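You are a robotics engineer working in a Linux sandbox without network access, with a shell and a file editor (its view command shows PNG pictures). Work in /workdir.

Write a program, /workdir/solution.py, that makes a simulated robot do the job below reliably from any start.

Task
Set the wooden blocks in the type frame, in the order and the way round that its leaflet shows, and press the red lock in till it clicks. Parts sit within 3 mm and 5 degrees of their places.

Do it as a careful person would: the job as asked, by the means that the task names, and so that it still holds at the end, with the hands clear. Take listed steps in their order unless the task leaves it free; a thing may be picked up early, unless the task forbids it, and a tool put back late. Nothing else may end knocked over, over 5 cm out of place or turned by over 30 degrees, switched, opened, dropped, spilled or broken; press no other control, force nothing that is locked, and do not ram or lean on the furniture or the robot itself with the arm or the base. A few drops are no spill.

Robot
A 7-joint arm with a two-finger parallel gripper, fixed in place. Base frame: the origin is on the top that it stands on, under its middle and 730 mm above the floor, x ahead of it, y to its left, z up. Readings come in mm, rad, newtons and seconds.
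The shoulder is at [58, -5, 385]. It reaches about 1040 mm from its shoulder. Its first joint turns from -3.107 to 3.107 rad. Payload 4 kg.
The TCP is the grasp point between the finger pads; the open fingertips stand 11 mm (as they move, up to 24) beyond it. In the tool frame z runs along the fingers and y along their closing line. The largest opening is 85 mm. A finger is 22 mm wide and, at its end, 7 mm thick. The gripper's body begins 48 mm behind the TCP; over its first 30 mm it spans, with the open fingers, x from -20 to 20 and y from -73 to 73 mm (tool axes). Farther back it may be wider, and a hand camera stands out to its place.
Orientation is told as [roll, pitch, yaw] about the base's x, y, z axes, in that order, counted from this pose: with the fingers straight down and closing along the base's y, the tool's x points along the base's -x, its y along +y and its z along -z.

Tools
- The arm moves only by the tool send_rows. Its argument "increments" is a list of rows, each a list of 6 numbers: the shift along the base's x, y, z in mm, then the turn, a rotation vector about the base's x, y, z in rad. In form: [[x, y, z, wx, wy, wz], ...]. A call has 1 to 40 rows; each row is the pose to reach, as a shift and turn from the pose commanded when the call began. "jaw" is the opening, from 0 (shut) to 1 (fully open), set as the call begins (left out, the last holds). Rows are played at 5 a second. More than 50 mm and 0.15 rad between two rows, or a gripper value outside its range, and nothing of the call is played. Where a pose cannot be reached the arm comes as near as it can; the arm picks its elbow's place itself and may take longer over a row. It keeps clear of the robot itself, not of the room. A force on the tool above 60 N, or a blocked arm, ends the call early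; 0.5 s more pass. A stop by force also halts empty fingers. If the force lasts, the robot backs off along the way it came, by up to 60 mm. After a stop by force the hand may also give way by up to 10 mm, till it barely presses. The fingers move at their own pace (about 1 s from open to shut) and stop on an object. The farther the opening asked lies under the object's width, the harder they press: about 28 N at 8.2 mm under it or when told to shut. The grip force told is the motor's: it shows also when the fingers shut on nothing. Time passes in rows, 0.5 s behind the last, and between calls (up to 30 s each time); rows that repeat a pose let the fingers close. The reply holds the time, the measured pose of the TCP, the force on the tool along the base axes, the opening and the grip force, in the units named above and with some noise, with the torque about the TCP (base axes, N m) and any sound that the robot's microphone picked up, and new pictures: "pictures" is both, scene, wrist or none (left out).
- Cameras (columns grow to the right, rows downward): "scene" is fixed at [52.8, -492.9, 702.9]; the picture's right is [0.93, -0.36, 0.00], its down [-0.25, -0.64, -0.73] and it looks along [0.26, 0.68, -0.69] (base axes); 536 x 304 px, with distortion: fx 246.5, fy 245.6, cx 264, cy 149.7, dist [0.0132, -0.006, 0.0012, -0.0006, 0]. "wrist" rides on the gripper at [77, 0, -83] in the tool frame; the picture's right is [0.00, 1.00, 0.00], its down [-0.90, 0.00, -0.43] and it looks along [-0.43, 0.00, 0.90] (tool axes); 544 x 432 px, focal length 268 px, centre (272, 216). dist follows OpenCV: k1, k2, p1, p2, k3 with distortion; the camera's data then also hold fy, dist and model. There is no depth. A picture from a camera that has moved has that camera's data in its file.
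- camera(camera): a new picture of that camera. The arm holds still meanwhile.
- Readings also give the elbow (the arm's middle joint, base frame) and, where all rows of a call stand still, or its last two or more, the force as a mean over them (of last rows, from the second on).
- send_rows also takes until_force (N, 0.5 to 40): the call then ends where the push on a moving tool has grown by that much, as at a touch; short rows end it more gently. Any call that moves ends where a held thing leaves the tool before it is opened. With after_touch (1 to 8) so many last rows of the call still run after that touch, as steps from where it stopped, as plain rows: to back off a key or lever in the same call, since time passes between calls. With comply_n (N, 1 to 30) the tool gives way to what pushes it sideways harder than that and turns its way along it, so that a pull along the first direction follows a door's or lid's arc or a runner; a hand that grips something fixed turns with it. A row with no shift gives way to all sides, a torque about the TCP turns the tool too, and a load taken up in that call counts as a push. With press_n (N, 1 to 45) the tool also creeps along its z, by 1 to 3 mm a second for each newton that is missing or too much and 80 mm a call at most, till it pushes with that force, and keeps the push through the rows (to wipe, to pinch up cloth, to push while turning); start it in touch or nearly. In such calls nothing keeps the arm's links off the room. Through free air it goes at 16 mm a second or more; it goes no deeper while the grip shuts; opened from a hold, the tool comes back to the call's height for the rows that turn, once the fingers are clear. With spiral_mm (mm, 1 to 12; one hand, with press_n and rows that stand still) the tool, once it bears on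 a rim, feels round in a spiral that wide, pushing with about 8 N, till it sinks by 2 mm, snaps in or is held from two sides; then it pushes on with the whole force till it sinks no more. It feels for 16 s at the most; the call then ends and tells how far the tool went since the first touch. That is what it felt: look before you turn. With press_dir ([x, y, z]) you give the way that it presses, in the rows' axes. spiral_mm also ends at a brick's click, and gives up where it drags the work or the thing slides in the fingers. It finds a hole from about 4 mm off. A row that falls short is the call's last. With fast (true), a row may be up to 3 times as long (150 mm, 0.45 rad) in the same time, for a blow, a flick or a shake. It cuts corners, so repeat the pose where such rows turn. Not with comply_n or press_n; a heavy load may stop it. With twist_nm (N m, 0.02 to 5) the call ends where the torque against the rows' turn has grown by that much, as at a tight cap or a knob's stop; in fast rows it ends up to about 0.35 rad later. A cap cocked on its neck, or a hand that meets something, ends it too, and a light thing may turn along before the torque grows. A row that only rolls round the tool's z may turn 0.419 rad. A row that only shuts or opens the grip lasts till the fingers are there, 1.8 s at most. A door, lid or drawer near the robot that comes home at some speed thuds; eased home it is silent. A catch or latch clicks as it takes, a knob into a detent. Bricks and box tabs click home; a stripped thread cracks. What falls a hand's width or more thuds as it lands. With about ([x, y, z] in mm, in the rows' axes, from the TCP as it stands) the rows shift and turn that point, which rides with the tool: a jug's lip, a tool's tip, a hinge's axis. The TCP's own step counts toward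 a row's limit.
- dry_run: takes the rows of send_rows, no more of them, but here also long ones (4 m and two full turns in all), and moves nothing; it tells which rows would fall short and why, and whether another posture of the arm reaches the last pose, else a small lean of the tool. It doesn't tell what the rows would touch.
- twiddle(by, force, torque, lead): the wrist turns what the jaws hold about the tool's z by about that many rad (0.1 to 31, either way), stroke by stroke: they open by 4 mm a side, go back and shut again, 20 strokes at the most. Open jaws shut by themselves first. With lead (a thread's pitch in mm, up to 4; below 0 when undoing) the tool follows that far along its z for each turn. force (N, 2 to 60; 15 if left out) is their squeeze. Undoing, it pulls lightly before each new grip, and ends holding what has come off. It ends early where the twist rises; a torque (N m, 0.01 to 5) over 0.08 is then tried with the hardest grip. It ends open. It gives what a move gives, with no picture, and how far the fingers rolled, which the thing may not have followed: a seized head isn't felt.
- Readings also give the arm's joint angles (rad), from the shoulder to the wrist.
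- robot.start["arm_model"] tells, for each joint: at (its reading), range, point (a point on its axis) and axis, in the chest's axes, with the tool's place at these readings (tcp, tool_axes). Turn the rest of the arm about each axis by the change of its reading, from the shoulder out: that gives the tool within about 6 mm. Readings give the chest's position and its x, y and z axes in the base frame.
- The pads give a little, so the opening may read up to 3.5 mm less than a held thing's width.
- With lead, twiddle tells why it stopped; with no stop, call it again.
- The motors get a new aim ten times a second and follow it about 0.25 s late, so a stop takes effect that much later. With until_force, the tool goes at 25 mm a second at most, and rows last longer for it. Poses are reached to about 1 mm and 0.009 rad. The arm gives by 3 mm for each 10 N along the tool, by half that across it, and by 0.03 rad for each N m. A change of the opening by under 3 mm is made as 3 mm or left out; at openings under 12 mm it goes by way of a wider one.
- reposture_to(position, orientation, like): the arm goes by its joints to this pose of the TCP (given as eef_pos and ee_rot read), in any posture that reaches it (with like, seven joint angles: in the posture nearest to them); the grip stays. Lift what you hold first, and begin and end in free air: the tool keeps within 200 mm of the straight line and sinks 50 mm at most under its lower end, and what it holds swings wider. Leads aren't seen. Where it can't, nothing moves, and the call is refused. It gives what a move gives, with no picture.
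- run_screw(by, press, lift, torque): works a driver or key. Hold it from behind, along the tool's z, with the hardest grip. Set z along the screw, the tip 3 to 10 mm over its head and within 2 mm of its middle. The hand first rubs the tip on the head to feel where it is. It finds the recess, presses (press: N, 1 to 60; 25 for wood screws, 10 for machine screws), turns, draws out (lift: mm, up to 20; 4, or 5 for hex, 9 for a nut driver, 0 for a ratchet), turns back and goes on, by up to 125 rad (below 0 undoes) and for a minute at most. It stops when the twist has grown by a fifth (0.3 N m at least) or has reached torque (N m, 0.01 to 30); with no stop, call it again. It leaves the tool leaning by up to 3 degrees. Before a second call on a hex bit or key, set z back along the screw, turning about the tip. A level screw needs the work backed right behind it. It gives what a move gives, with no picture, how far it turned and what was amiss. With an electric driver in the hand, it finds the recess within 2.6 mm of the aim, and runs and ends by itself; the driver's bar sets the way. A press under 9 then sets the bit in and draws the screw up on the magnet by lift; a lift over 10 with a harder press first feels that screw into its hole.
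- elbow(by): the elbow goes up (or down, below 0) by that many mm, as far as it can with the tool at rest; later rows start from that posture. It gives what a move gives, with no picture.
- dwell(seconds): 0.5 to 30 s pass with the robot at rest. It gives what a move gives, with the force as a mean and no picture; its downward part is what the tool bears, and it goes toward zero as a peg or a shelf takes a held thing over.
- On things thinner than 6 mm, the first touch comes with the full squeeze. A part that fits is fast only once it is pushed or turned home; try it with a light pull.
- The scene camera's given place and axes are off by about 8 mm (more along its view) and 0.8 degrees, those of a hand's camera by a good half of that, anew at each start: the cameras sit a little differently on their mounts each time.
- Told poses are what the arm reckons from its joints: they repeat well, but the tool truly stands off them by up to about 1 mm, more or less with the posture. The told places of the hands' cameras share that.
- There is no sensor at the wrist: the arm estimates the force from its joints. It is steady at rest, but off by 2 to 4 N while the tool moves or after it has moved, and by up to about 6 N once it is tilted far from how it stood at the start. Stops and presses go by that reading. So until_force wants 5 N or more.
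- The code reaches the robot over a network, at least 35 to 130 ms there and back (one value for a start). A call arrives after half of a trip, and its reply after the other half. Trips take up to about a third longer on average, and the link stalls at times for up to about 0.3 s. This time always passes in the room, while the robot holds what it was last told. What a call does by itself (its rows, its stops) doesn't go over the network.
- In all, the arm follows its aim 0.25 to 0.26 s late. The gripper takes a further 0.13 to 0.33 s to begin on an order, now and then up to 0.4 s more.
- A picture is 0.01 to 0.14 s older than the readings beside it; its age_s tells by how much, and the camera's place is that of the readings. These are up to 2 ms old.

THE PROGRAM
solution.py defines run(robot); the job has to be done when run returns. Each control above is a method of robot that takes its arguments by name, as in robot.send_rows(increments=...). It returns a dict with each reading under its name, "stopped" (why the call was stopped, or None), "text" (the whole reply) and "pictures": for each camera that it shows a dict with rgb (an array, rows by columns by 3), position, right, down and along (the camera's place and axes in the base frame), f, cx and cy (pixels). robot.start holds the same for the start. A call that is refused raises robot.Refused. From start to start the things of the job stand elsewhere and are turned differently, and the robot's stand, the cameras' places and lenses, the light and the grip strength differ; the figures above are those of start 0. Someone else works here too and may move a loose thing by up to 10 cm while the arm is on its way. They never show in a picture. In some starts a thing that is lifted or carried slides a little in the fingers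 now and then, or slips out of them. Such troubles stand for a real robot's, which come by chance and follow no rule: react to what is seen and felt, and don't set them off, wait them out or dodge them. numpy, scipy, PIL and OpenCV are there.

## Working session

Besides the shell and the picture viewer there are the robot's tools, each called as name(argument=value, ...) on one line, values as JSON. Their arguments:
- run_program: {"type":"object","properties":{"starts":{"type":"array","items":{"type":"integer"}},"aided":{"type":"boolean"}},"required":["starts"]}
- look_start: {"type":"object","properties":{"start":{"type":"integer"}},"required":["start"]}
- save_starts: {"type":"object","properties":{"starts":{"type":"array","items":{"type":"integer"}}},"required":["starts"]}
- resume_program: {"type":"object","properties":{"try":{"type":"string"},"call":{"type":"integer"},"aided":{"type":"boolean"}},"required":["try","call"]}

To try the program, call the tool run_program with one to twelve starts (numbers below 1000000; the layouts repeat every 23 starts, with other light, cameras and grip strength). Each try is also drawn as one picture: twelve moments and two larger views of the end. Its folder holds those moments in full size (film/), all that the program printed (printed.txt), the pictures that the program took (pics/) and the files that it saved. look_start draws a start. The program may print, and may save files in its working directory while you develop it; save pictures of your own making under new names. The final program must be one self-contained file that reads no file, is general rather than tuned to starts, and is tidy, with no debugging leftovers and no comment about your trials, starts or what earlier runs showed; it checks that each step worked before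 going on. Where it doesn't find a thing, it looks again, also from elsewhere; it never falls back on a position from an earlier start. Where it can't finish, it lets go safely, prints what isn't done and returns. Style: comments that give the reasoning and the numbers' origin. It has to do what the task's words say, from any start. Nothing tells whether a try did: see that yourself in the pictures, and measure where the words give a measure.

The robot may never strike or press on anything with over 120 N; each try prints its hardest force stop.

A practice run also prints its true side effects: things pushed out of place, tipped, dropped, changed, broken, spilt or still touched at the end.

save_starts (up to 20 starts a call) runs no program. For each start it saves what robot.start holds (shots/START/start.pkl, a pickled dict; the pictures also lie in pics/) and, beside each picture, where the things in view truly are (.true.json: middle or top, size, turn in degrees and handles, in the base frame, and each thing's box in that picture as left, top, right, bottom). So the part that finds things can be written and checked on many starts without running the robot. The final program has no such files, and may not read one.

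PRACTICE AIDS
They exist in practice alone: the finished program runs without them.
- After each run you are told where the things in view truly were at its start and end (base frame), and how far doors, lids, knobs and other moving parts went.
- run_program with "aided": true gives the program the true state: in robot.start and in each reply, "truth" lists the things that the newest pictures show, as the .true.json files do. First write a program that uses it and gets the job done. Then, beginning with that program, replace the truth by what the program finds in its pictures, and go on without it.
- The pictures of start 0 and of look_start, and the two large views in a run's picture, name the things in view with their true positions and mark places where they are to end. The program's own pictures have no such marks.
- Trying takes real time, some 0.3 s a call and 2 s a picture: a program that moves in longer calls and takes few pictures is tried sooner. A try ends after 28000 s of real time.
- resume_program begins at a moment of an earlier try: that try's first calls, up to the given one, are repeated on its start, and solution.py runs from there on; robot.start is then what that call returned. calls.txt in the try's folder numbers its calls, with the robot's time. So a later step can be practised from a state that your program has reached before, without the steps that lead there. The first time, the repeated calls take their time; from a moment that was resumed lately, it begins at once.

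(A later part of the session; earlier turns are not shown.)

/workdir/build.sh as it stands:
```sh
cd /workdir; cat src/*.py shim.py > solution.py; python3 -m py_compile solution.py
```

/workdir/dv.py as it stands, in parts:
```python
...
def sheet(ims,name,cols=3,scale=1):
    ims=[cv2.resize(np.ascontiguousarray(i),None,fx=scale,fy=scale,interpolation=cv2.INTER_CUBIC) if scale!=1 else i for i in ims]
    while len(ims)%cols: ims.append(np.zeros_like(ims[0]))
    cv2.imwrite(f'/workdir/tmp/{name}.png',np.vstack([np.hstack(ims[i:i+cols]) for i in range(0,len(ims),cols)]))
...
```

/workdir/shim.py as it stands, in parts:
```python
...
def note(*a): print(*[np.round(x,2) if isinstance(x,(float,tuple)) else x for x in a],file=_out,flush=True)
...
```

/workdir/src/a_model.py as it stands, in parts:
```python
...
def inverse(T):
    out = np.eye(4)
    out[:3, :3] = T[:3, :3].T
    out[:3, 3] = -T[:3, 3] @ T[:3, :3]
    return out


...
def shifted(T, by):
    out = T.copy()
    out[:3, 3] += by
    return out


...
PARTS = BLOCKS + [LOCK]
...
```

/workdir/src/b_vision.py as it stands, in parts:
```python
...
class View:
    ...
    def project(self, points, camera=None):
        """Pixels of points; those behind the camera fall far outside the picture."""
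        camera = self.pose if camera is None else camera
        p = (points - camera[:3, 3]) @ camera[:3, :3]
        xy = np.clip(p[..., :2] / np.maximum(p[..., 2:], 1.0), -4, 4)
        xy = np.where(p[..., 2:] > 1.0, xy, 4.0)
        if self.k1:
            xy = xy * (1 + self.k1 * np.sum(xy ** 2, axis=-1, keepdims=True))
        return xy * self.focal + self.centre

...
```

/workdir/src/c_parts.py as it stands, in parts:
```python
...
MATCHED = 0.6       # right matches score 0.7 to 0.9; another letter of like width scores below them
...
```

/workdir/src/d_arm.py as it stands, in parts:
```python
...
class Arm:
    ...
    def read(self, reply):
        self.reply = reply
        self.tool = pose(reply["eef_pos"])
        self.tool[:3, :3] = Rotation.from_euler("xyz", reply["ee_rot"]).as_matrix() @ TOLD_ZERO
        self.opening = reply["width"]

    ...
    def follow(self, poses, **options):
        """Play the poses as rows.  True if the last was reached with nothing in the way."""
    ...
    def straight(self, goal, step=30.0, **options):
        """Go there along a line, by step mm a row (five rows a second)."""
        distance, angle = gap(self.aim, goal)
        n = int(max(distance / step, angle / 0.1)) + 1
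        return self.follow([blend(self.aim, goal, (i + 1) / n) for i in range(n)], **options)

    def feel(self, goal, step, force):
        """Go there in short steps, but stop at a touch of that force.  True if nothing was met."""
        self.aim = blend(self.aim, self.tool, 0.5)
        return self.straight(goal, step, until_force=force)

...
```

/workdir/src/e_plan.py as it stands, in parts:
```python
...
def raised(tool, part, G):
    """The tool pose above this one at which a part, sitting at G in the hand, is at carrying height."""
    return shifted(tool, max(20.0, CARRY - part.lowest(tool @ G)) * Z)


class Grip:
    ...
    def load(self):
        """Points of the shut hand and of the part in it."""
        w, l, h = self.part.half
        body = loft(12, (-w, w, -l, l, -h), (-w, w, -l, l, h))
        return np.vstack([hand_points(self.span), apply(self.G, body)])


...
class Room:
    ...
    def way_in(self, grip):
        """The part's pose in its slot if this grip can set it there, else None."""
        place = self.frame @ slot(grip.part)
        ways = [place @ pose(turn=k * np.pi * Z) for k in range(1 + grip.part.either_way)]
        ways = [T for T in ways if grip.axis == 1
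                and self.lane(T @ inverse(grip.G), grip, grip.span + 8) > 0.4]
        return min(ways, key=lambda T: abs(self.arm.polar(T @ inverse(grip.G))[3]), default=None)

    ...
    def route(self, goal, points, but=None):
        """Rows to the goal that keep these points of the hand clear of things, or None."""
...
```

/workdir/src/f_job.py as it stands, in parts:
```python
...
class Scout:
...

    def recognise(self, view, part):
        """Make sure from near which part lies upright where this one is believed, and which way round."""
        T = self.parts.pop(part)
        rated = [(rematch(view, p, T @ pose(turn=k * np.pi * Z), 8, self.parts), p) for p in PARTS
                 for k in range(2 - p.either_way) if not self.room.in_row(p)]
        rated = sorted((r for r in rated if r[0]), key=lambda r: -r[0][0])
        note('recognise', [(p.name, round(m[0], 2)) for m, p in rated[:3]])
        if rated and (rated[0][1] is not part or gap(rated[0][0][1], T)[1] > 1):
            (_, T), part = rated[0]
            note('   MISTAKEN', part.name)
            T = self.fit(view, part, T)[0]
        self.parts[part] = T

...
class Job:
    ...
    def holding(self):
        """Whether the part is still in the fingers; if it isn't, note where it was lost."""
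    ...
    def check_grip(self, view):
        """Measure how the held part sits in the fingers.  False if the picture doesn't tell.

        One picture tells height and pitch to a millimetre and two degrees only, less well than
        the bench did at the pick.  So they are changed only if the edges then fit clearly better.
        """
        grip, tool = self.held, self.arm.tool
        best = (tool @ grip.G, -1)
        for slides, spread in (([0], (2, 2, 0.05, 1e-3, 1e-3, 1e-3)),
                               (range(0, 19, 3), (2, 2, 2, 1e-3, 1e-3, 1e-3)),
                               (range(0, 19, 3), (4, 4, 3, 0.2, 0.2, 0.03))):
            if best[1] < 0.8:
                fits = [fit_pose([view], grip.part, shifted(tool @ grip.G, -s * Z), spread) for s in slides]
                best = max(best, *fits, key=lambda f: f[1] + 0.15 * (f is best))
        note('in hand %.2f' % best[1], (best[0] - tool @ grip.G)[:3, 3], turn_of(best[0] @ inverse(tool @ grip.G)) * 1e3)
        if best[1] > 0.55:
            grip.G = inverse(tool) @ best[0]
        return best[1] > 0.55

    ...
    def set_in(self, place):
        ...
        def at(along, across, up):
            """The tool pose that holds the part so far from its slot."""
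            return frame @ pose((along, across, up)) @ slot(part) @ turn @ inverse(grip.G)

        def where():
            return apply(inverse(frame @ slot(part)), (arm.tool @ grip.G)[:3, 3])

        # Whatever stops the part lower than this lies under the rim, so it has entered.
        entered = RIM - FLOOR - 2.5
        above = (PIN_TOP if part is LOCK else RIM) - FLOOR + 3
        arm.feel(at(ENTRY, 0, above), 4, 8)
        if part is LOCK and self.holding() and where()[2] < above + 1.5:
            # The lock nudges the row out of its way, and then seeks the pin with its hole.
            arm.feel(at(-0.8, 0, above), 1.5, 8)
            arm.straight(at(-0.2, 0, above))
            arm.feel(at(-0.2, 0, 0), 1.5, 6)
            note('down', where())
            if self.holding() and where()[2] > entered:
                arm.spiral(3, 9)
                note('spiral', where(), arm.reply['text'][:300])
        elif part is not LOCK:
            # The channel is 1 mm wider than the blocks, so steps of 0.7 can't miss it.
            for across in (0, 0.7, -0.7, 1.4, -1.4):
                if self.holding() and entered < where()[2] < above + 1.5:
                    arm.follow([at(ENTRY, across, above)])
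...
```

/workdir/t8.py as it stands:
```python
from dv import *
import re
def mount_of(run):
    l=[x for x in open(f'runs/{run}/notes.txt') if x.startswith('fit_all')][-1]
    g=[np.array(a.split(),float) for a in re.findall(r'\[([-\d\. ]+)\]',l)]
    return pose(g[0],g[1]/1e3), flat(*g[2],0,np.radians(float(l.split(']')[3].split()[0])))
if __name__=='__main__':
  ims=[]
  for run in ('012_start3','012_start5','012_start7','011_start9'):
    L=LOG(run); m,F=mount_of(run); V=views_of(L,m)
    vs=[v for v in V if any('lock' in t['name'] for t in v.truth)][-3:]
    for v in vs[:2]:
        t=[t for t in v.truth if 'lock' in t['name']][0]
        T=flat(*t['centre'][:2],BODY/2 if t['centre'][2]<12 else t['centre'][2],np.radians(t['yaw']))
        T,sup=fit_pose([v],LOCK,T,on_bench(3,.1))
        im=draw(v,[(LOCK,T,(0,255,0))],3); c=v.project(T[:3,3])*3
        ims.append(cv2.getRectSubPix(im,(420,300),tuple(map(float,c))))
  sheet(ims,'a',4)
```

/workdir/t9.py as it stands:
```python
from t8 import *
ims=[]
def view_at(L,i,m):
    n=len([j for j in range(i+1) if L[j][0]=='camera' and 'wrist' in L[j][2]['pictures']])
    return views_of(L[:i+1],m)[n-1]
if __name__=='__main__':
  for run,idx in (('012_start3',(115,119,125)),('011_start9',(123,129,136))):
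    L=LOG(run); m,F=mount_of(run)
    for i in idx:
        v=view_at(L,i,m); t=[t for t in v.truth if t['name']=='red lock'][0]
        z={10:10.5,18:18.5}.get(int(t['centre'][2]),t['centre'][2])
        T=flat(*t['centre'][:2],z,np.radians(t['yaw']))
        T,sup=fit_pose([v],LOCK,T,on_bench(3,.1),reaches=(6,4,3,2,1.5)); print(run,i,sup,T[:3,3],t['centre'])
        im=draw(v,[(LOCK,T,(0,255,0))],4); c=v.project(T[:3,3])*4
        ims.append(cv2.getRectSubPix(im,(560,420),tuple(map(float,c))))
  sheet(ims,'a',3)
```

run_program(starts=[0,1,2,3,4,6,8,10,11], aided=true)

```text
start 0: the program ran to its end; ended at 270 s after 151 calls; force stops 0; side effects: type lock is still touched; picture: runs/013_start0/film.png
truly, at the start (base frame, mm): drop block middle [492.0, 72.0, 12.0], turned 168.0 degrees; letter t block middle [320.0, 199.0, 12.0], turned -72.0 degrees; letter n block middle [662.0, 216.0, 12.0], turned -72.0 degrees; letter i block middle [174.0, -27.0, 12.0], turned 149.0 degrees; letter r block middle [612.0, 288.0, 12.0], turned -18.0 degrees; letter p block middle [302.0, -189.0, 12.0], turned -27.0 degrees; leaf block middle [342.0, -25.0, 12.0], turned -105.0 degrees; red lock middle [396.0, 66.0, 10.0], turned -51.0 degrees; blue ink middle [120.0, -283.0, 14.0], turned 65.0 degrees; green tape middle [46.0, -230.0, 10.0], turned 45.0 degrees
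truly, at the end (base frame, mm): drop block middle [254.0, 21.0, 20.0], turned 45.0 degrees; letter t block middle [275.0, 41.0, 20.0], turned 45.0 degrees; letter n block middle [299.0, 67.0, 20.0], turned 45.0 degrees; letter i block middle [321.0, 87.0, 20.0], turned -135.0 degrees; letter r block middle [340.0, 107.0, 20.0], turned 45.0 degrees; letter p block middle [365.0, 132.0, 20.0], turned 45.0 degrees; leaf block middle [393.0, 160.0, 20.0], turned 45.0 degrees; red lock middle [419.0, 185.0, 20.0], turned 45.0 degrees; type leaflet middle [230.0, 339.0, 133.0], turned 56.0 degrees; scrap tray middle [650.0, 417.0, 13.0], turned 45.0 degrees
truly, parts that move: kit box inner wall turns from 90 (shut) to 0 (open) degrees: 0 at the start, 0 to 0 on the way, 0 at the end
Traceback (most recent call last):
  File "solution.py", line 1618, in run
    try: _run(spy)
         ~~~~^^^^^
  File "solution.py", line 1592, in run
    job.work()
    ~~~~~~~~^^
  File "solution.py", line 1574, in work
    self.advance(due)
    ~~~~~~~~~~~~^^^^^
  File "solution.py", line 1562, in advance
    self.set_in(place)
    ~~~~~~~~~~~^^^^^^^
  File "solution.py", line 1505, in set_in
    arm.spiral(3, 9)
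    ~~~~~~~~~~^^^^^^
  File "solution.py", line 866, in spiral
    self.follow([self.aim] * 5, press_n=force, press_dir=[0, 0, -1], spiral_mm=radius)
    ~~~~~~~~~~~^^^^^^^^^^^^^^^^^^^^^^^^^^^^^^^^^^^^^^^^^^^^^^^^^^^^^^^^^^^^^^^^^^^^^^^
  File "solution.py", line 844, in follow
    self.read(self.robot.send_rows(increments=np.array(rows).tolist(), **options))
              ~~~~~~~~~~~~~~~~~~~~^^^^^^^^^^^^^^^^^^^^^^^^^^^^^^^^^^^^^^^^^^^^^^^
  File "solution.py", line 1611, in g
    if n=='send_rows': note('   #%d t=%.0f'%(len(s.log)-1,out['clock']),len(k['increments']),{a:round(b,2) for a,b in k.items() if a!='increments'} or '',out['eef_pos'],'F',out['force'],'w',out['width'],[e[:130] for e in extra] or '')
                                                                                                ~~~~~^^^^^
TypeError: type list doesn't define __round__ method

start 1: the program ran to its end; ended at 273 s after 158 calls; force stops 0; side effects: none; picture: runs/013_start1/film.png
truly, at the start (base frame, mm): drop block middle [390.0, 298.0, 12.0], turned -31.0 degrees; letter t block middle [460.0, 83.0, 12.0], turned -42.0 degrees; letter n block middle [462.0, -28.0, 12.0], turned -131.0 degrees; letter i block middle [173.0, -25.0, 12.0], turned 20.0 degrees; letter r block middle [354.0, -3.0, 12.0], turned -61.0 degrees; letter p block middle [236.0, -176.0, 12.0], turned -96.0 degrees; leaf block middle [567.0, 137.0, 12.0], turned -3.0 degrees; red lock middle [285.0, -60.0, 10.0], turned 49.0 degrees; scrap tray middle [651.0, 417.0, 13.0], turned 45.0 degrees; type leaflet middle [163.0, 408.0, 133.0], turned 41.0 degrees
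truly, at the end (base frame, mm): drop block middle [254.0, 21.0, 20.0], turned 45.0 degrees; letter t block middle [275.0, 41.0, 20.0], turned 45.0 degrees; letter n block middle [300.0, 66.0, 20.0], turned -135.0 degrees; letter i block middle [321.0, 87.0, 20.0], turned 45.0 degrees; letter r block middle [340.0, 108.0, 20.0], turned 45.0 degrees; letter p block middle [366.0, 132.0, 20.0], turned 45.0 degrees; leaf block middle [394.0, 160.0, 20.0], turned 45.0 degrees; red lock middle [419.0, 185.0, 18.0], turned -135.0 degrees; type leaflet middle [163.0, 408.0, 133.0], turned 41.0 degrees; scrap tray middle [651.0, 417.0, 13.0], turned 45.0 degrees
truly, parts that move: kit box inner wall turns from 90 (shut) to 0 (open) degrees: 0 at the start, 0 to 0 on the way, 0 at the end

start 2: the program ran to its end; ended at 319 s after 174 calls; force stops 0; side effects: none; picture: runs/013_start2/film.png
truly, at the start (base frame, mm): drop block middle [644.0, -277.0, 12.0], turned -115.0 degrees; letter t block middle [478.0, -304.0, 12.0], turned -136.0 degrees; letter n block middle [241.0, -295.0, 12.0], turned -161.0 degrees; letter i block middle [396.0, -290.0, 12.0], turned 86.0 degrees; letter r block middle [631.0, -166.0, 12.0], turned -147.0 degrees; letter p block middle [297.0, -95.0, 12.0], turned 126.0 degrees; leaf block middle [184.0, -376.0, 12.0], turned 139.0 degrees; red lock middle [546.0, -103.0, 10.0], turned 27.0 degrees; blue ink middle [-65.0, -335.0, 14.0], turned 20.0 degrees; pink ink middle [-155.0, -355.0, 14.0], turned 20.0 degrees; green tape middle [-80.0, -245.0, 10.0], turned 0.0 degrees
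truly, at the end (base frame, mm): drop block middle [245.0, -215.0, 20.0], turned -1.0 degrees; letter t block middle [274.0, -215.0, 20.0], turned -1.0 degrees; letter n block middle [309.0, -215.0, 20.0], turned 0.0 degrees; letter i block middle [339.0, -215.0, 20.0], turned 0.0 degrees; letter r block middle [367.0, -215.0, 20.0], turned 0.0 degrees; letter p block middle [402.0, -215.0, 20.0], turned 0.0 degrees; leaf block middle [441.0, -215.0, 20.0], turned 0.0 degrees; red lock middle [477.0, -215.0, 18.0], turned 0.0 degrees; type leaflet middle [432.0, 70.0, 133.0], turned -4.0 degrees; scrap tray middle [805.0, -215.0, 13.0], turned 0.0 degrees

start 3: the program ran to its end; ended at 277 s after 165 calls; force stops 0; side effects: none; picture: runs/013_start3/film.png
truly, at the start (base frame, mm): drop block middle [358.0, 434.0, 12.0], turned -107.0 degrees; letter t block middle [93.0, 319.0, 12.0], turned 85.0 degrees; letter n block middle [183.0, 452.0, 12.0], turned 132.0 degrees; letter i block middle [585.0, 315.0, 12.0], turned -43.0 degrees; letter r block middle [468.0, 182.0, 12.0], turned -139.0 degrees; letter p block middle [571.0, 477.0, 12.0], turned -126.0 degrees; leaf block middle [475.0, 484.0, 12.0], turned 122.0 degrees; red lock middle [282.0, 404.0, 10.0], turned 67.0 degrees; scrap tray middle [-105.0, 315.0, 13.0], turned 180.0 degrees
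truly, at the end (base frame, mm): drop block middle [456.0, 315.0, 20.0], turned -180.0 degrees; letter t block middle [427.0, 315.0, 20.0], turned -180.0 degrees; letter n block middle [391.0, 315.0, 20.0], turned 0.0 degrees; letter i block middle [361.0, 315.0, 20.0], turned 0.0 degrees; letter r block middle [333.0, 315.0, 20.0], turned 180.0 degrees; letter p block middle [298.0, 315.0, 20.0], turned -180.0 degrees; leaf block middle [259.0, 315.0, 20.0], turned -180.0 degrees; red lock middle [223.0, 315.0, 18.0], turned 0.0 degrees; scrap tray middle [-105.0, 315.0, 13.0], turned 180.0 degrees; type leaflet middle [454.0, 16.0, 133.0], turned -175.0 degrees
truly, parts that move: kit box inner wall turns from 90 (shut) to 0 (open) degrees: 0 at the start, 0 to 0 on the way, 0 at the end; kit box wall top turns from 90 (shut) to 0 (open) degrees: -0 at the start, -0 to -0 on the way, -0 at the end; kit box front wall turns from 90 (shut) to 0 (open) degrees: -0 at the start, -0 to -0 on the way, -0 at the end; kit box left front ear turns from 90 (shut) to 0 (open) degrees: -0 at the start, -0 to -0 on the way, -0 at the end

start 4: the program ran to its end; ended at 287 s after 159 calls; force stops 0; side effects: none; picture: runs/013_start4/film.png
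truly, at the start (base frame, mm): drop block middle [599.0, 73.0, 12.0], turned 82.0 degrees; letter t block middle [556.0, 180.0, 12.0], turned 65.0 degrees; letter n block middle [356.0, 156.0, 12.0], turned -51.0 degrees; letter i block middle [247.0, -68.0, 12.0], turned -114.0 degrees; letter r block middle [473.0, 319.0, 12.0], turned 94.0 degrees; letter p block middle [477.0, 67.0, 12.0], turned -84.0 degrees; leaf block middle [461.0, -85.0, 12.0], turned 142.0 degrees; red lock middle [592.0, 243.0, 10.0], turned -140.0 degrees; type leaflet middle [252.0, 314.0, 133.0], turned 48.0 degrees; scrap tray middle [686.0, 382.0, 13.0], turned 45.0 degrees
truly, at the end (base frame, mm): drop block middle [289.0, -14.0, 20.0], turned 45.0 degrees; letter t block middle [310.0, 6.0, 20.0], turned 45.0 degrees; letter n block middle [335.0, 31.0, 20.0], turned 45.0 degrees; letter i block middle [356.0, 52.0, 20.0], turned -135.0 degrees; letter r block middle [376.0, 72.0, 20.0], turned 45.0 degrees; letter p block middle [401.0, 97.0, 20.0], turned 45.0 degrees; leaf block middle [429.0, 125.0, 20.0], turned 45.0 degrees; red lock middle [454.0, 150.0, 18.0], turned -135.0 degrees; type leaflet middle [252.0, 314.0, 133.0], turned 48.0 degrees; scrap tray middle [686.0, 382.0, 13.0], turned 45.0 degrees

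start 6: the program ran to its end; ended at 273 s after 159 calls; force stops 0; side effects: none; picture: runs/013_start6/film.png
truly, at the start (base frame, mm): drop block middle [192.0, 439.0, 12.0], turned 78.0 degrees; letter t block middle [375.0, 413.0, 12.0], turned -157.0 degrees; letter n block middle [367.0, 570.0, 12.0], turned -162.0 degrees; letter i block middle [331.0, 91.0, 12.0], turned -66.0 degrees; letter r block middle [113.0, 393.0, 12.0], turned -158.0 degrees; letter p block middle [188.0, 94.0, 12.0], turned 74.0 degrees; leaf block middle [420.0, 269.0, 12.0], turned 155.0 degrees; red lock middle [456.0, 543.0, 10.0], turned 144.0 degrees
truly, at the end (base frame, mm): drop block middle [265.0, 194.0, 20.0], turned 90.0 degrees; letter t block middle [265.0, 224.0, 20.0], turned 90.0 degrees; letter n block middle [265.0, 259.0, 20.0], turned -90.0 degrees; letter i block middle [265.0, 289.0, 20.0], turned 90.0 degrees; letter r block middle [265.0, 317.0, 20.0], turned 90.0 degrees; letter p block middle [265.0, 352.0, 20.0], turned 90.0 degrees; leaf block middle [265.0, 391.0, 20.0], turned 90.0 degrees; red lock middle [265.0, 427.0, 18.0], turned -90.0 degrees; type leaflet middle [-66.0, 641.0, 134.0], turned 83.0 degrees
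truly, parts that move: kit box inner wall turns from 90 (shut) to 0 (open) degrees: 0 at the start, 0 to 0 on the way, 0 at the end; kit box wall top turns from 90 (shut) to 0 (open) degrees: -0 at the start, -0 to -0 on the way, -0 at the end

start 8: the program ran to its end; ended at 238 s after 138 calls; force stops 0; side effects: type lock is still touched; picture: runs/013_start8/film.png
truly, at the start (base frame, mm): drop block middle [285.0, 439.0, 12.0], turned -92.0 degrees; letter t block middle [34.0, 499.0, 12.0], turned -88.0 degrees; letter n block middle [200.0, 477.0, 12.0], turned -55.0 degrees; letter i block middle [291.0, 193.0, 12.0], turned -54.0 degrees; letter r block middle [484.0, 181.0, 12.0], turned 16.0 degrees; letter p block middle [589.0, 481.0, 12.0], turned -115.0 degrees; leaf block middle [386.0, 422.0, 12.0], turned 18.0 degrees; red lock middle [95.0, 276.0, 10.0], turned 81.0 degrees; type leaflet middle [466.0, 35.0, 133.0], turned 180.0 degrees; green tape middle [780.0, 345.0, 10.0], turned 180.0 degrees; blue ink middle [765.0, 435.0, 14.0], turned -160.0 degrees
truly, at the end (base frame, mm): drop block middle [456.0, 315.0, 20.0], turned 180.0 degrees; letter t block middle [427.0, 315.0, 20.0], turned 180.0 degrees; letter n block middle [391.0, 315.0, 20.0], turned 180.0 degrees; letter i block middle [361.0, 315.0, 20.0], turned 0.0 degrees; letter r block middle [333.0, 315.0, 20.0], turned -180.0 degrees; letter p block middle [298.0, 315.0, 20.0], turned -180.0 degrees; leaf block middle [258.0, 315.0, 20.0], turned -180.0 degrees; red lock middle [223.0, 315.0, 20.0], turned 1.0 degrees; scrap tray middle [-105.0, 315.0, 13.0], turned 180.0 degrees; type leaflet middle [466.0, 35.0, 133.0], turned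 180.0 degrees
truly, parts that move: kit box inner wall turns from 90 (shut) to 0 (open) degrees: 0 at the start, 0 to 0 on the way, 0 at the end; kit box wall top turns from 90 (shut) to 0 (open) degrees: -0 at the start, -0 to -0 on the way, -0 at the end; kit box front wall turns from 90 (shut) to 0 (open) degrees: -0 at the start, -0 to -0 on the way, -0 at the end
Traceback (most recent call last):
  File "solution.py", line 1618, in run
    try: _run(spy)
         ~~~~^^^^^
  File "solution.py", line 1592, in run
    job.work()
    ~~~~~~~~^^
  File "solution.py", line 1574, in work
    self.advance(due)
    ~~~~~~~~~~~~^^^^^
  File "solution.py", line 1562, in advance
    self.set_in(place)
    ~~~~~~~~~~~^^^^^^^
  File "solution.py", line 1505, in set_in
    arm.spiral(3, 9)
    ~~~~~~~~~~^^^^^^
  File "solution.py", line 866, in spiral
    self.follow([self.aim] * 5, press_n=force, press_dir=[0, 0, -1], spiral_mm=radius)
    ~~~~~~~~~~~^^^^^^^^^^^^^^^^^^^^^^^^^^^^^^^^^^^^^^^^^^^^^^^^^^^^^^^^^^^^^^^^^^^^^^^
  File "solution.py", line 844, in follow
    self.read(self.robot.send_rows(increments=np.array(rows).tolist(), **options))
              ~~~~~~~~~~~~~~~~~~~~^^^^^^^^^^^^^^^^^^^^^^^^^^^^^^^^^^^^^^^^^^^^^^^
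  File "solution.py", line 1611, in g
    if n=='send_rows': note('   #%d t=%.0f'%(len(s.log)-1,out['clock']),len(k['increments']),{a:round(b,2) for a,b in k.items() if a!='increments'} or '',out['eef_pos'],'F',out['force'],'w',out['width'],[e[:130] for e in extra] or '')
                                                                                                ~~~~~^^^^^
TypeError: type list doesn't define __round__ method

start 10: the program ran to its end; ended at 267 s after 148 calls; force stops 0; side effects: none; picture: runs/013_start10/film.png
truly, at the start (base frame, mm): drop block middle [634.0, 129.0, 12.0], turned -165.0 degrees; letter t block middle [512.0, 91.0, 12.0], turned -89.0 degrees; letter n block middle [556.0, 14.0, 12.0], turned 10.0 degrees; letter i block middle [179.0, 81.0, 12.0], turned -79.0 degrees; letter r block middle [509.0, 367.0, 12.0], turned -65.0 degrees; letter p block middle [414.0, -50.0, 12.0], turned 21.0 degrees; leaf block middle [446.0, 13.0, 12.0], turned -135.0 degrees; red lock middle [303.0, 169.0, 10.0], turned -174.0 degrees; type leaflet middle [224.0, 316.0, 133.0], turned 54.0 degrees
truly, at the end (base frame, mm): drop block middle [290.0, -15.0, 20.0], turned 45.0 degrees; letter t block middle [310.0, 6.0, 20.0], turned 45.0 degrees; letter n block middle [336.0, 32.0, 20.0], turned 45.0 degrees; letter i block middle [357.0, 52.0, 20.0], turned -135.0 degrees; letter r block middle [376.0, 72.0, 20.0], turned 45.0 degrees; letter p block middle [402.0, 97.0, 20.0], turned 45.0 degrees; leaf block middle [429.0, 125.0, 20.0], turned 45.0 degrees; red lock middle [454.0, 150.0, 18.0], turned -135.0 degrees; type leaflet middle [224.0, 316.0, 133.0], turned 54.0 degrees; scrap tray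 middle [686.0, 382.0, 13.0], turned 45.0 degrees

start 11: the program ran to its end; ended at 248 s after 148 calls; force stops 0; side effects: none; picture: runs/013_start11/film.png
truly, at the start (base frame, mm): drop block middle [595.0, 392.0, 12.0], turned 25.0 degrees; letter t block middle [707.0, 275.0, 12.0], turned 66.0 degrees; letter n block middle [561.0, 12.0, 12.0], turned -89.0 degrees; letter i block middle [289.0, 151.0, 12.0], turned 33.0 degrees; letter r block middle [602.0, 232.0, 12.0], turned 116.0 degrees; letter p block middle [391.0, -157.0, 12.0], turned 120.0 degrees; leaf block middle [452.0, -43.0, 12.0], turned -36.0 degrees; red lock middle [591.0, 87.0, 10.0], turned 175.0 degrees
truly, at the end (base frame, mm): drop block middle [325.0, 21.0, 20.0], turned 45.0 degrees; letter t block middle [345.0, 42.0, 20.0], turned 45.0 degrees; letter n block middle [371.0, 67.0, 20.0], turned 45.0 degrees; letter i block middle [392.0, 88.0, 20.0], turned 45.0 degrees; letter r block middle [412.0, 108.0, 20.0], turned 45.0 degrees; letter p block middle [437.0, 133.0, 20.0], turned 45.0 degrees; leaf block middle [464.0, 161.0, 20.0], turned 45.0 degrees; red lock middle [489.0, 185.0, 18.0], turned -135.0 degrees; type leaflet middle [276.0, 388.0, 133.0], turned 39.0 degrees; scrap tray middle [721.0, 417.0, 13.0], turned 45.0 degrees
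```

```bash
cd /workdir; sed -i "s/{a:round(b,2) for a,b in k.items() if a!='increments'}/{a:np.round(b,2).tolist() for a,b in k.items() if a!='increments'}/" shim.py; for s in 0 8 2; do echo == $s; tac runs/013_start$s/notes.txt | sed '/TAKE lock/q' | tac | grep -v '^fit [^l]' | cut -c1-150| tail -n +8; done; for s in 1 3 4 6 10 11; do tac runs/013_start$s/notes.txt | sed '/TAKE lock/q' | tac | grep -E '^(in hand|frame|down|pressed|fit lock)' | tr '\n' '|' | cut -c1-420; echo; done; grep -E "FORGET|FOUND|LOST|MISTAKEN|EXAMINE|SET DOWN" runs/013*/notes.txt | cut -c6-130
```

```text
== 0
   #143 t=250 1 {'jaw': 0.47} [394.6, 65.4, 32.3] F [-2.1, 1.5, 1.7] w 49.9 
   #144 t=251 4  [394.5, 65.3, 75.0] F [-2.1, 0.3, 0.8] w 49.9 
   #145 t=255 13  [421.8, 189.3, 74.5] F [1.1, 0.2, 2.5] w 49.9 
   #146 camera
in hand 1.00 [-0.43  0.41  0.  ] [-0.03  0.06  0.03]
frame 0.87 [-0.05 -0.84 -0.  ] [ 0.    0.   -0.02]
   #147 t=256 5 {'until_force': 8} [422.0, 188.7, 55.9] F [0.7, 0.4, 2.1] w 49.9 
   #148 t=258 5 {'until_force': 8} [416.9, 183.6, 55.9] F [-0.9, -1.7, 1.0] w 49.9 
   #149 t=259 1  [417.0, 183.6, 55.9] F [-0.8, -1.7, 1.0] w 49.9 
   #150 t=260 11 {'until_force': 6} [416.9, 183.6, 54.3] F [-0.1, -2.9, 2.4] w 49.9 ["stopped in row 4: the force on the tool changed by as much as wa
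down [-0.89  0.24 14.  ]
== 8
   #130 t=220 1 {'jaw': 0.47} [95.1, 277.5, 32.9] F [-1.0, 1.2, 0.4] w 50.1 
   #131 t=221 4  [95.4, 277.7, 74.8] F [-0.6, 0.0, 0.8] w 50.1 
   #132 t=224 11  [216.8, 315.7, 74.3] F [0.3, 1.0, 0.3] w 50.1 
   #133 camera
in hand 1.00 [-0.32 -0.23 -0.  ] [-0.01  0.08 -0.02]
frame 0.87 [-0.27  0.28 -0.  ] [-0.    0.    1.64]
   #134 t=226 5 {'until_force': 8} [217.1, 315.5, 57.0] F [-0.7, 1.3, 0.3] w 50.1 
   #135 t=228 5 {'until_force': 8} [223.6, 315.7, 57.0] F [-1.0, 1.4, -0.1] w 50.1 
   #136 t=228 1  [223.5, 315.8, 56.9] F [-0.4, 2.8, -2.1] w 50.1 
   #137 t=230 11 {'until_force': 6} [224.1, 315.3, 52.9] F [-0.1, 0.5, 0.2] w 50.1 ["stopped in row 5: the force on the tool changed by as much as was
down [-0.73  0.23 12.  ]
== 2
   #158 t=293 1 {'jaw': 0.47} [544.7, -101.3, 32.7] F [0.3, -1.0, 2.1] w 50.0 
   #159 t=294 4  [544.4, -101.3, 74.5] F [2.9, -1.3, -1.6] w 50.0 
   #160 t=296 5  [482.4, -214.1, 74.7] F [1.4, -0.5, -2.0] w 50.0 
   #161 camera
in hand 1.00 [-0.52  0.07  0.58] [  4.05 -37.99  -4.93]
frame 0.77 [-0.38  0.03  0.  ] [ 0.   -0.    0.04]
   #162 t=298 5 {'until_force': 8} [483.2, -214.7, 56.2] F [1.1, -1.7, -0.6] w 50.0 
   #163 t=299 5 {'until_force': 8} [476.4, -214.2, 56.1] F [2.1, 0.4, -0.5] w 50.0 
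   #164 t=300 1  [477.3, -214.6, 55.8] F [2.0, -2.5, 0.5] w 50.0 
   #165 t=303 11 {'until_force': 6} [477.4, -214.4, 41.9] F [3.8, -2.7, 4.5] w 50.0 
down [0.2  0.01 1.82]
   #166 t=304 1 {'jaw': 0.68} [477.3, -214.3, 42.0] F [2.5, -2.5, 0.1] w 58.4 
   #167 t=306 2  [476.6, -214.5, 73.9] F [2.2, -3.6, -1.4] w 58.4 
   #168 t=307 1 {'jaw': 0.0} [476.9, -214.9, 73.5] F [2.7, -0.8, -0.6] w 0.0 
   #169 t=308 1  [478.9, -215.0, 64.9] F [1.5, -2.3, -0.5] w 0.0 
   #170 t=314 26 {'until_force': 30} [478.9, -213.9, 52.5] F [1.6, -3.6, 2.0] w 0.0 ['heard: snap', "stopped in row 26: the force on the tool changed 
pressed -0.49 snap
   #171 t=315 3  [477.6, -215.0, 83.1] F [1.1, -1.5, 0.8] w 0.0 
   #172 t=317 1 {'jaw': 0.75} [478.0, -214.2, 81.9] F [1.3, -0.9, 1.1] w 64.8 
   #173 camera
fit leaf 1.00 [ 440.15 -214.19   18.5 ] 0.07 0.0 [-0.88  0.13 -0.  ]
fit lock 0.86 [ 476.43 -214.68   18.5 ] 0.21 0.0 [ 0.2 -0.2 -0. ]
   #174 t=319 2 {'jaw': 1.0} [477.7, -214.6, 132.2] F [2.0, -2.9, -0.5] w 85.2 
fit lock 1.00 [283.92 -60.09  10.5 ] 49.35 0.0 |in hand 0.86 [-0.76 -0.06  0.  ] [-0.    0.02  0.03]|frame 0.82 [-0.11 -0.21 -0.  ] [0.   0.   0.66]|down [ 0.28 -0.34  1.4 ]|pressed -0.19 snap|fit lock 1.00 [418.37 185.39  18.5 ] 45.35 0.0 [ 0.44 -0.29 -0.  ]|

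fit lock 1.00 [281.41 404.92  10.5 ] 66.66 0.0 |in hand 1.00 [-0.29  0.23  0.  ] [ 0.    0.08 -0.  ]|frame 0.97 [ 0.   -0.58 -0.  ] [-0.   0.   0.5]|down [-0.48 -0.31  1.1 ]|pressed -0.3 snap|fit lock 0.86 [223.   315.77  18.5 ] -179.92 0.0 [ 0.12 -0.67 -0.  ]|

fit lock 0.94 [592.27 243.06  10.5 ] 40.26 0.0 |in hand 0.91 [0.15 0.47 0.  ] [-0.04  0.05  0.01]|frame 0.72 [-0.22  0.17  0.  ] [-0.   -0.   -1.04]|down [ 0.74 -0.3   1.2 ]|pressed -0.5 snap|fit lock 0.81 [454.33 150.09  18.5 ] 44.91 0.0 [ 0.45 -0.37 -0.  ]|

fit lock 1.00 [455.12 542.59  10.5 ] 144.26 0.0 |in hand 0.82 [-0.03  0.66  0.  ] [-0.07 -0.    0.  ]|frame 0.82 [-0.04 -0.59  0.  ] [-0.   -0.   -0.23]|down [ 0.39 -0.4   1.  ]|pressed -0.5 snap|fit lock 0.97 [264.81 427.39  18.5 ] 89.97 0.0 [ 0.31 -0.48 -0.  ]|

fit lock 0.97 [303.62 170.05  10.5 ] 6.24 0.0 |in hand 0.98 [-0.4   0.31  0.  ] [-0.04  0.02 -0.01]|frame 0.66 [-0.21  0.37 -0.  ] [-0.   -0.   -0.02]|down [-0.11  0.03  1.4 ]|pressed -0.2 snap|fit lock 0.98 [453.55 150.21  18.5 ] 45.38 0.0 [-0.94  0.09 -0.  ]|

fit lock 1.00 [591.57  87.03  10.5 ] -5.2 0.0 |in hand 1.00 [-0.49 -0.26 -0.07] [ 21.89 -30.69   1.85]|frame 0.78 [-0.57  0.72  0.  ] [-0.   -0.   -1.04]|down [0.07 0.28 1.17]|pressed 0.02 snap|fit lock 0.95 [489.49 185.47  18.5 ] 44.42 0.0 [-0.44  0.62 -0.  ]|

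013_start0/notes.txt:SET DOWN I [ 320.8  -109.86   10.5 ] [0. 0. 1.]
013_start0/notes.txt:LOST I
013_start0/notes.txt:   FOUND I
013_start0/notes.txt:LOST P
013_start0/notes.txt:   FOUND P
013_start1/notes.txt:   MISTAKEN lock
013_start1/notes.txt:   FORGET lock 0.24 0.39
013_start1/notes.txt:   FOUND lock
013_start1/notes.txt:   FOUND I
013_start1/notes.txt:SET DOWN I [ 320.96 -137.86   10.5 ] [0. 0. 1.]
013_start10/notes.txt:SET DOWN I [371.48 209.4   10.5 ] [0. 0. 1.]
013_start11/notes.txt:SET DOWN P [ 393.52 -166.13   10.5 ] [0. 0. 1.]
013_start2/notes.txt:   FORGET drop 1 0.55
013_start2/notes.txt:   FOUND in row drop
013_start2/notes.txt:SET DOWN P [ 319.66 -113.81   10.5 ] [0. 0. 1.]
013_start2/notes.txt:SET DOWN P [ 398.8  -314.15   10.5 ] [0. 0. 1.]
013_start2/notes.txt:SET DOWN leaf [ 178.55 -373.21   10.5 ] [0. 0. 1.]
013_start3/notes.txt:   FOUND T
013_start3/notes.txt:SET DOWN T [420.04 415.26  10.5 ] [0. 0. 1.]
013_start3/notes.txt:SET DOWN I [360.2  215.22  10.5 ] [0. 0. 1.]
013_start4/notes.txt:SET DOWN I [ 314.23 -130.59   10.5 ] [0. 0. 1.]
013_start4/notes.txt:SET DOWN leaf [469.83 -88.28  10.5 ] [0. 0. 1.]
013_start6/notes.txt:SET DOWN drop [164.41 470.27  10.5 ] [0. 0. 1.]
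013_start6/notes.txt:SET DOWN P [343.67  89.92  10.5 ] [0. 0. 1.]
013_start8/notes.txt:LOST T
013_start8/notes.txt:   FOUND T
```

```bash
cd /workdir; grep -h -B3 -A0 "^LOST" runs/013_start{0,8}/notes.txt | cut -c1-190; grep -h "FOUND [TIP]$" -B1 runs/013_start{0,8}/notes.txt; echo; grep -B7 -A12 MISTAKEN runs/013_start1/notes.txt | cut -c1-150; grep -h recognise runs/013*/notes.txt | awk '{print}' | sed "s/recognise//; s/[][(),']//g" | awk '{d=$2-$4; if (d<0.1) print}'; grep -h "in hand" runs/013*/notes.txt | awk '{if ($3<0.8) print}'; grep -h "in hand" runs/013*/notes.txt | sed 's/[][]/ /g' | awk '{if ($6<-0.3||$6>0.3) print}'
```

```text
   #62 t=126 4  [177.3, -30.5, 72.8] F [1.3, -0.5, 0.6] w 49.9 
SET DOWN I [ 320.8  -109.86   10.5 ] [0. 0. 1.]
   #63 t=129 14  [315.8, -113.3, 72.4] F [-2.1, 0.0, 2.8] w 40.0 ['stopped in row 14: the held thing left the tool; the commanded pose is now the measured one']
LOST I
--
   #102 t=188 1 {'jaw': 0.47} [301.4, -189.6, 33.4] F [0.1, -1.0, 1.0] w 49.9 
   #103 t=189 4  [300.5, -189.2, 75.6] F [-1.2, -0.8, 1.2] w 49.9 
   #104 t=190 13  [304.6, -184.5, 75.5] F [-0.6, -0.7, 0.7] w 40.0 ['stopped in row 1: the held thing left the tool; the commanded pose is now the measured one']
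LOST P
--
   #29 t=69 1  [34.0, 499.9, 56.9] F [-0.6, 0.4, 0.2] w 64.1 
   #30 t=72 9 {'until_force': 8} [34.1, 500.0, 33.0] F [0.0, 0.1, 1.1] w 64.1 
   #31 t=73 1 {'jaw': 0.47} [34.0, 499.8, 32.8] F [-0.4, 1.1, 1.3] w 40.0 
LOST T
fit I 1.00 [289.43 -88.19  10.5 ] 68.06 0.0 
   FOUND I
--
fit P 1.00 [ 307.28 -180.7    10.5 ] -24.57 0.0 
   FOUND P
--
fit T 1.00 [-43.95 508.06  10.5 ] -88.21 0.0 
   FOUND T

fit T 1.00 [274.1   40.49  18.5 ] 45.3 0.0 [-0.58 -0.74 -0.  ]
fit N 0.92 [299.22  66.22  18.5 ] 44.98 0.0 [-0.27 -0.31 -0.  ]
TAKE I axis 1 cost 12.3 64 [ 9.53  0.   23.58]
   #57 t=110 6 {'jaw': 0.75} [177.1, -24.4, 77.5] F [1.5, 0.2, -0.2] w 64.1 
   #58 camera
fit I 0.94 [172.33 -25.29  10.5 ] 19.82 0.0 
recognise [('lock', 0.29), ('I', 0.27), ('P', 0.23)]
   MISTAKEN lock
fit lock 0.38 [156.56  -9.97  10.5 ] 23.3 0.0 
   #59 t=113 6 {'jaw': 1.0} [292.6, -81.7, 170.1] F [1.0, -0.6, -0.3] w 84.7 
   #60 camera
fit R 1.00 [353.83  -3.25  10.5 ] -60.54 0.0 
fit drop 1.00 [253.54  21.09  18.5 ] 45.26 0.0 [ 0.31  0.08 -0.  ]
fit T 0.95 [274.33  41.12  18.5 ] 44.86 0.0 [ 0.02 -0.46 -0.  ]
fit N 1.00 [299.47  66.83  18.5 ] 44.98 0.0 [ 0.33 -0.06 -0.  ]
   #61 t=116 8 {'jaw': 1.0} [307.2, -95.6, 170.6] F [-0.2, 0.0, 0.5] w 84.7 
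   #62 camera
   #63 t=120 18 {'jaw': 1.0} [250.0, -151.9, 170.4] F [1.7, -0.2, 0.2] w 84.7 
   #64 camera
   #65 t=124 16 {'jaw': 1.0} [250.3, -152.0, 170.0] F [1.1, -1.4, -1.0] w 84.7 
 leaf 0.88 leaf 0.78 lock 0.4
 lock 0.29 I 0.27 P 0.23
 leaf 0.89 leaf 0.8 lock 0.4
 leaf 0.87 leaf 0.78 lock 0.41
 leaf 0.88 leaf 0.78 lock 0.4
in hand 0.77 [-0.08  0.36  0.01] [0.16 0.01 0.03]
in hand 0.78 [-0.39  0.35  0.  ] [-0.02 -0.12 -0.14]
in hand 0.66 [-0.47  0.03  0.01] [0.   0.04 0.03]
in hand 0.78 [-0.92  0.02  0.01] [0.02 0.04 0.05]
in hand 0.90  -0.02 -0.07 -1.64    0.14 -0.08  0.05 
in hand 1.00  -0.18  0.11 -3.81   -0.01 -0.02 -0.02 
in hand 0.89   0.1  -0.39 -2.69    0.04 -0.07  0.01 
in hand 0.91  -0.11  0.26 -1.58   -0.1   0.15  0.04 
in hand 0.92  0.38 0.5  1.36    0.06 -0.07  0.05 
in hand 0.95  0.46 0.62 1.14    0.01 -0.06  0.   
in hand 1.00  -0.52  0.07  0.58     4.05 -37.99  -4.93 
in hand 0.91  -0.13  0.21  1.2     17.12 -31.16  10.34 
in hand 0.97  0.4  0.94 0.49   -0.    0.01 -0.03 
in hand 0.90  0.48 0.61 0.92   -4.69 12.14  4.84 
in hand 0.97  -0.74  0.13 -4.65   -0.07  0.03 -0.05 
in hand 0.95  -1.21  0.09 -3.07    0.02 -0.12  0.02 
```

```bash
cd /workdir; export OMP_NUM_THREADS=1 OPENBLAS_NUM_THREADS=1; sed -n '/MISTAKEN/,/SET DOWN/p' runs/013_start1/notes.txt | cut -c1-130 | tail -n +13 | grep -v "^fit [^I]"; cat > t10.py <<'E'
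from t9 import *
run='013_start1'; L=LOG(run); m,F=mount_of(run)
ims=[]
pal=np.array([(128,128,128),(60,160,230),(60,0,220),(0,0,0)],np.uint8)
for i in (58,60,62):
    v=view_at(L,i,m); ims.append(v.rgb[:,:,::-1].astype(np.uint8))
for i in (58,60,62):
    v=view_at(L,i,m); ims.append(pal[v.classes])
sheet(ims,'a',3)
E
python3 t10.py
```

```text
   #65 t=124 16 {'jaw': 1.0} [250.3, -152.0, 170.0] F [1.1, -1.4, -1.0] w 84.7 
   #66 camera
   FORGET lock 0.24 0.39
   FOUND lock
fit I 0.98 [172.09 -24.62  10.5 ] 19.62 0.0 
   FOUND I
fit I 1.00 [172.22 -24.93  10.5 ] 19.07 0.0 
TAKE I axis 1 cost 10.8 64 [-1.25  0.   22.85]
   #67 t=131 28 {'jaw': 0.75} [182.3, -21.4, 71.9] F [0.4, -0.5, 1.6] w 64.1 
   #68 camera
fit I 0.96 [172.43 -25.04  10.5 ] 19.22 0.0 
recognise [('I', 0.89), ('R', 0.62), ('P', 0.59)]
   #69 t=133 1  [183.1, -21.8, 55.6] F [0.5, -1.0, 1.3] w 64.1 
   #70 t=135 9 {'until_force': 8} [182.9, -21.2, 30.7] F [1.0, -0.5, 1.4] w 64.1 
   #71 t=136 1 {'jaw': 0.47} [182.9, -21.2, 30.8] F [0.9, -0.4, 1.7] w 49.9 
   #72 t=138 4  [183.0, -21.2, 73.4] F [0.3, -1.7, -0.7] w 49.9 
SET DOWN I [ 320.96 -137.86   10.5 ] [0. 0. 1.]
```

View /workdir/tmp/a.png

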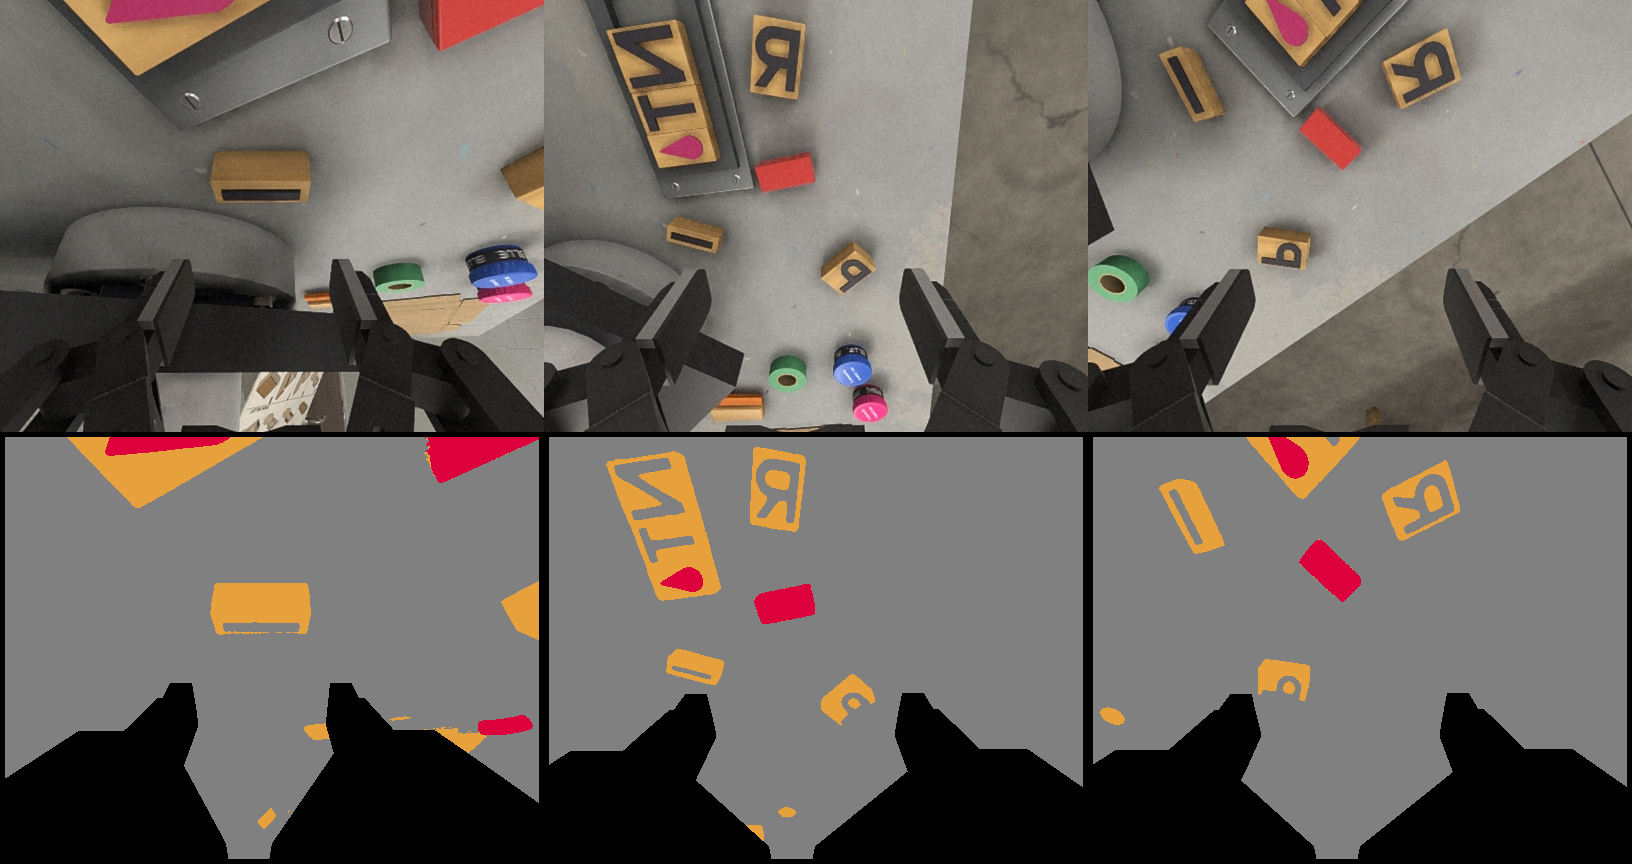

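```bash
cd /workdir; export OMP_NUM_THREADS=1 OPENBLAS_NUM_THREADS=1; cat > ed.py <<'E'
def sub(f,a,b):
    f='/workdir/src/'+[x for x in __import__('os').listdir('/workdir/src') if x.startswith(f)][0]
    s=open(f).read(); assert s.count(a)==1,(f,s.count(a),a); open(f,'w').write(s.replace(a,b))
def between(f,a,b,new):
    f='/workdir/src/'+[x for x in __import__('os').listdir('/workdir/src') if x.startswith(f)][0]
    s=open(f).read(); i=s.index(a); j=s.index(b,i) if b else len(s); open(f,'w').write(s[:i]+new+s[j:])
E
python3 - <<'E'
from ed import *
sub('b','''        xy = np.clip(p[..., :2] / np.maximum(p[..., 2:], 1.0), -4, 4)
        xy = np.where(p[..., 2:] > 1.0, xy, 4.0)
''','''        xy = p[..., :2] / np.maximum(p[..., 2:], np.abs(p[..., :2]).max(-1, keepdims=True) / 4 + 1e-9)
''')
sub('f','''        rated = sorted((r for r in rated if r[0]), key=lambda r: -r[0][0])''','''        rated = sorted((r for r in rated if r[0] and r[0][0] > MATCHED), key=lambda r: -r[0][0])''')
sub('f','if best[1] < 0.8:\n                fits','if best[1] < 0.7:\n                fits')
sub('f','''            arm.feel(at(-0.8, 0, above), 1.5, 8)
            arm.straight(at(-0.2, 0, above))
            arm.feel(at(-0.2, 0, 0), 1.5, 6)
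''','''            arm.feel(at(0, 0, above), 1.5, 8)
            arm.feel(at(0, 0, 0), 1.5, 6)
''')
E
cat >> shim.py <<'E'
DROP=0.6
if DROP:
    _carry=Job.carry; _done=set()
    def _c(s,place):
        g=s.held; rng=np.random.default_rng(int(abs(s.scout.first_tool[:3,3].sum()*10))+PARTS.index(g.part)*7+SEED)
        if g.part not in _done and s.room.way_in(g) is not None and rng.random()<DROP:
            _done.add(g.part)
            poses=s.room.route(raised(place@inverse(g.G),g.part,g.G),g.load())
            if poses:
                k=max(0,len(poses)-1-int(rng.integers(0,3)))
                if k: s.arm.follow(poses[:k])
                P=shifted(poses[k],np.r_[rng.uniform(-12,12,2),0])
                s.arm.follow([P]); s.arm.follow([P],jaw=(g.span+8)/85); note('INJECTED DROP',g.part.name)
                return s.holding() and False
        return _carry(s,place)
    Job.carry=_c
SEED=0
E
sh build.sh
```

```text
(no output)
```

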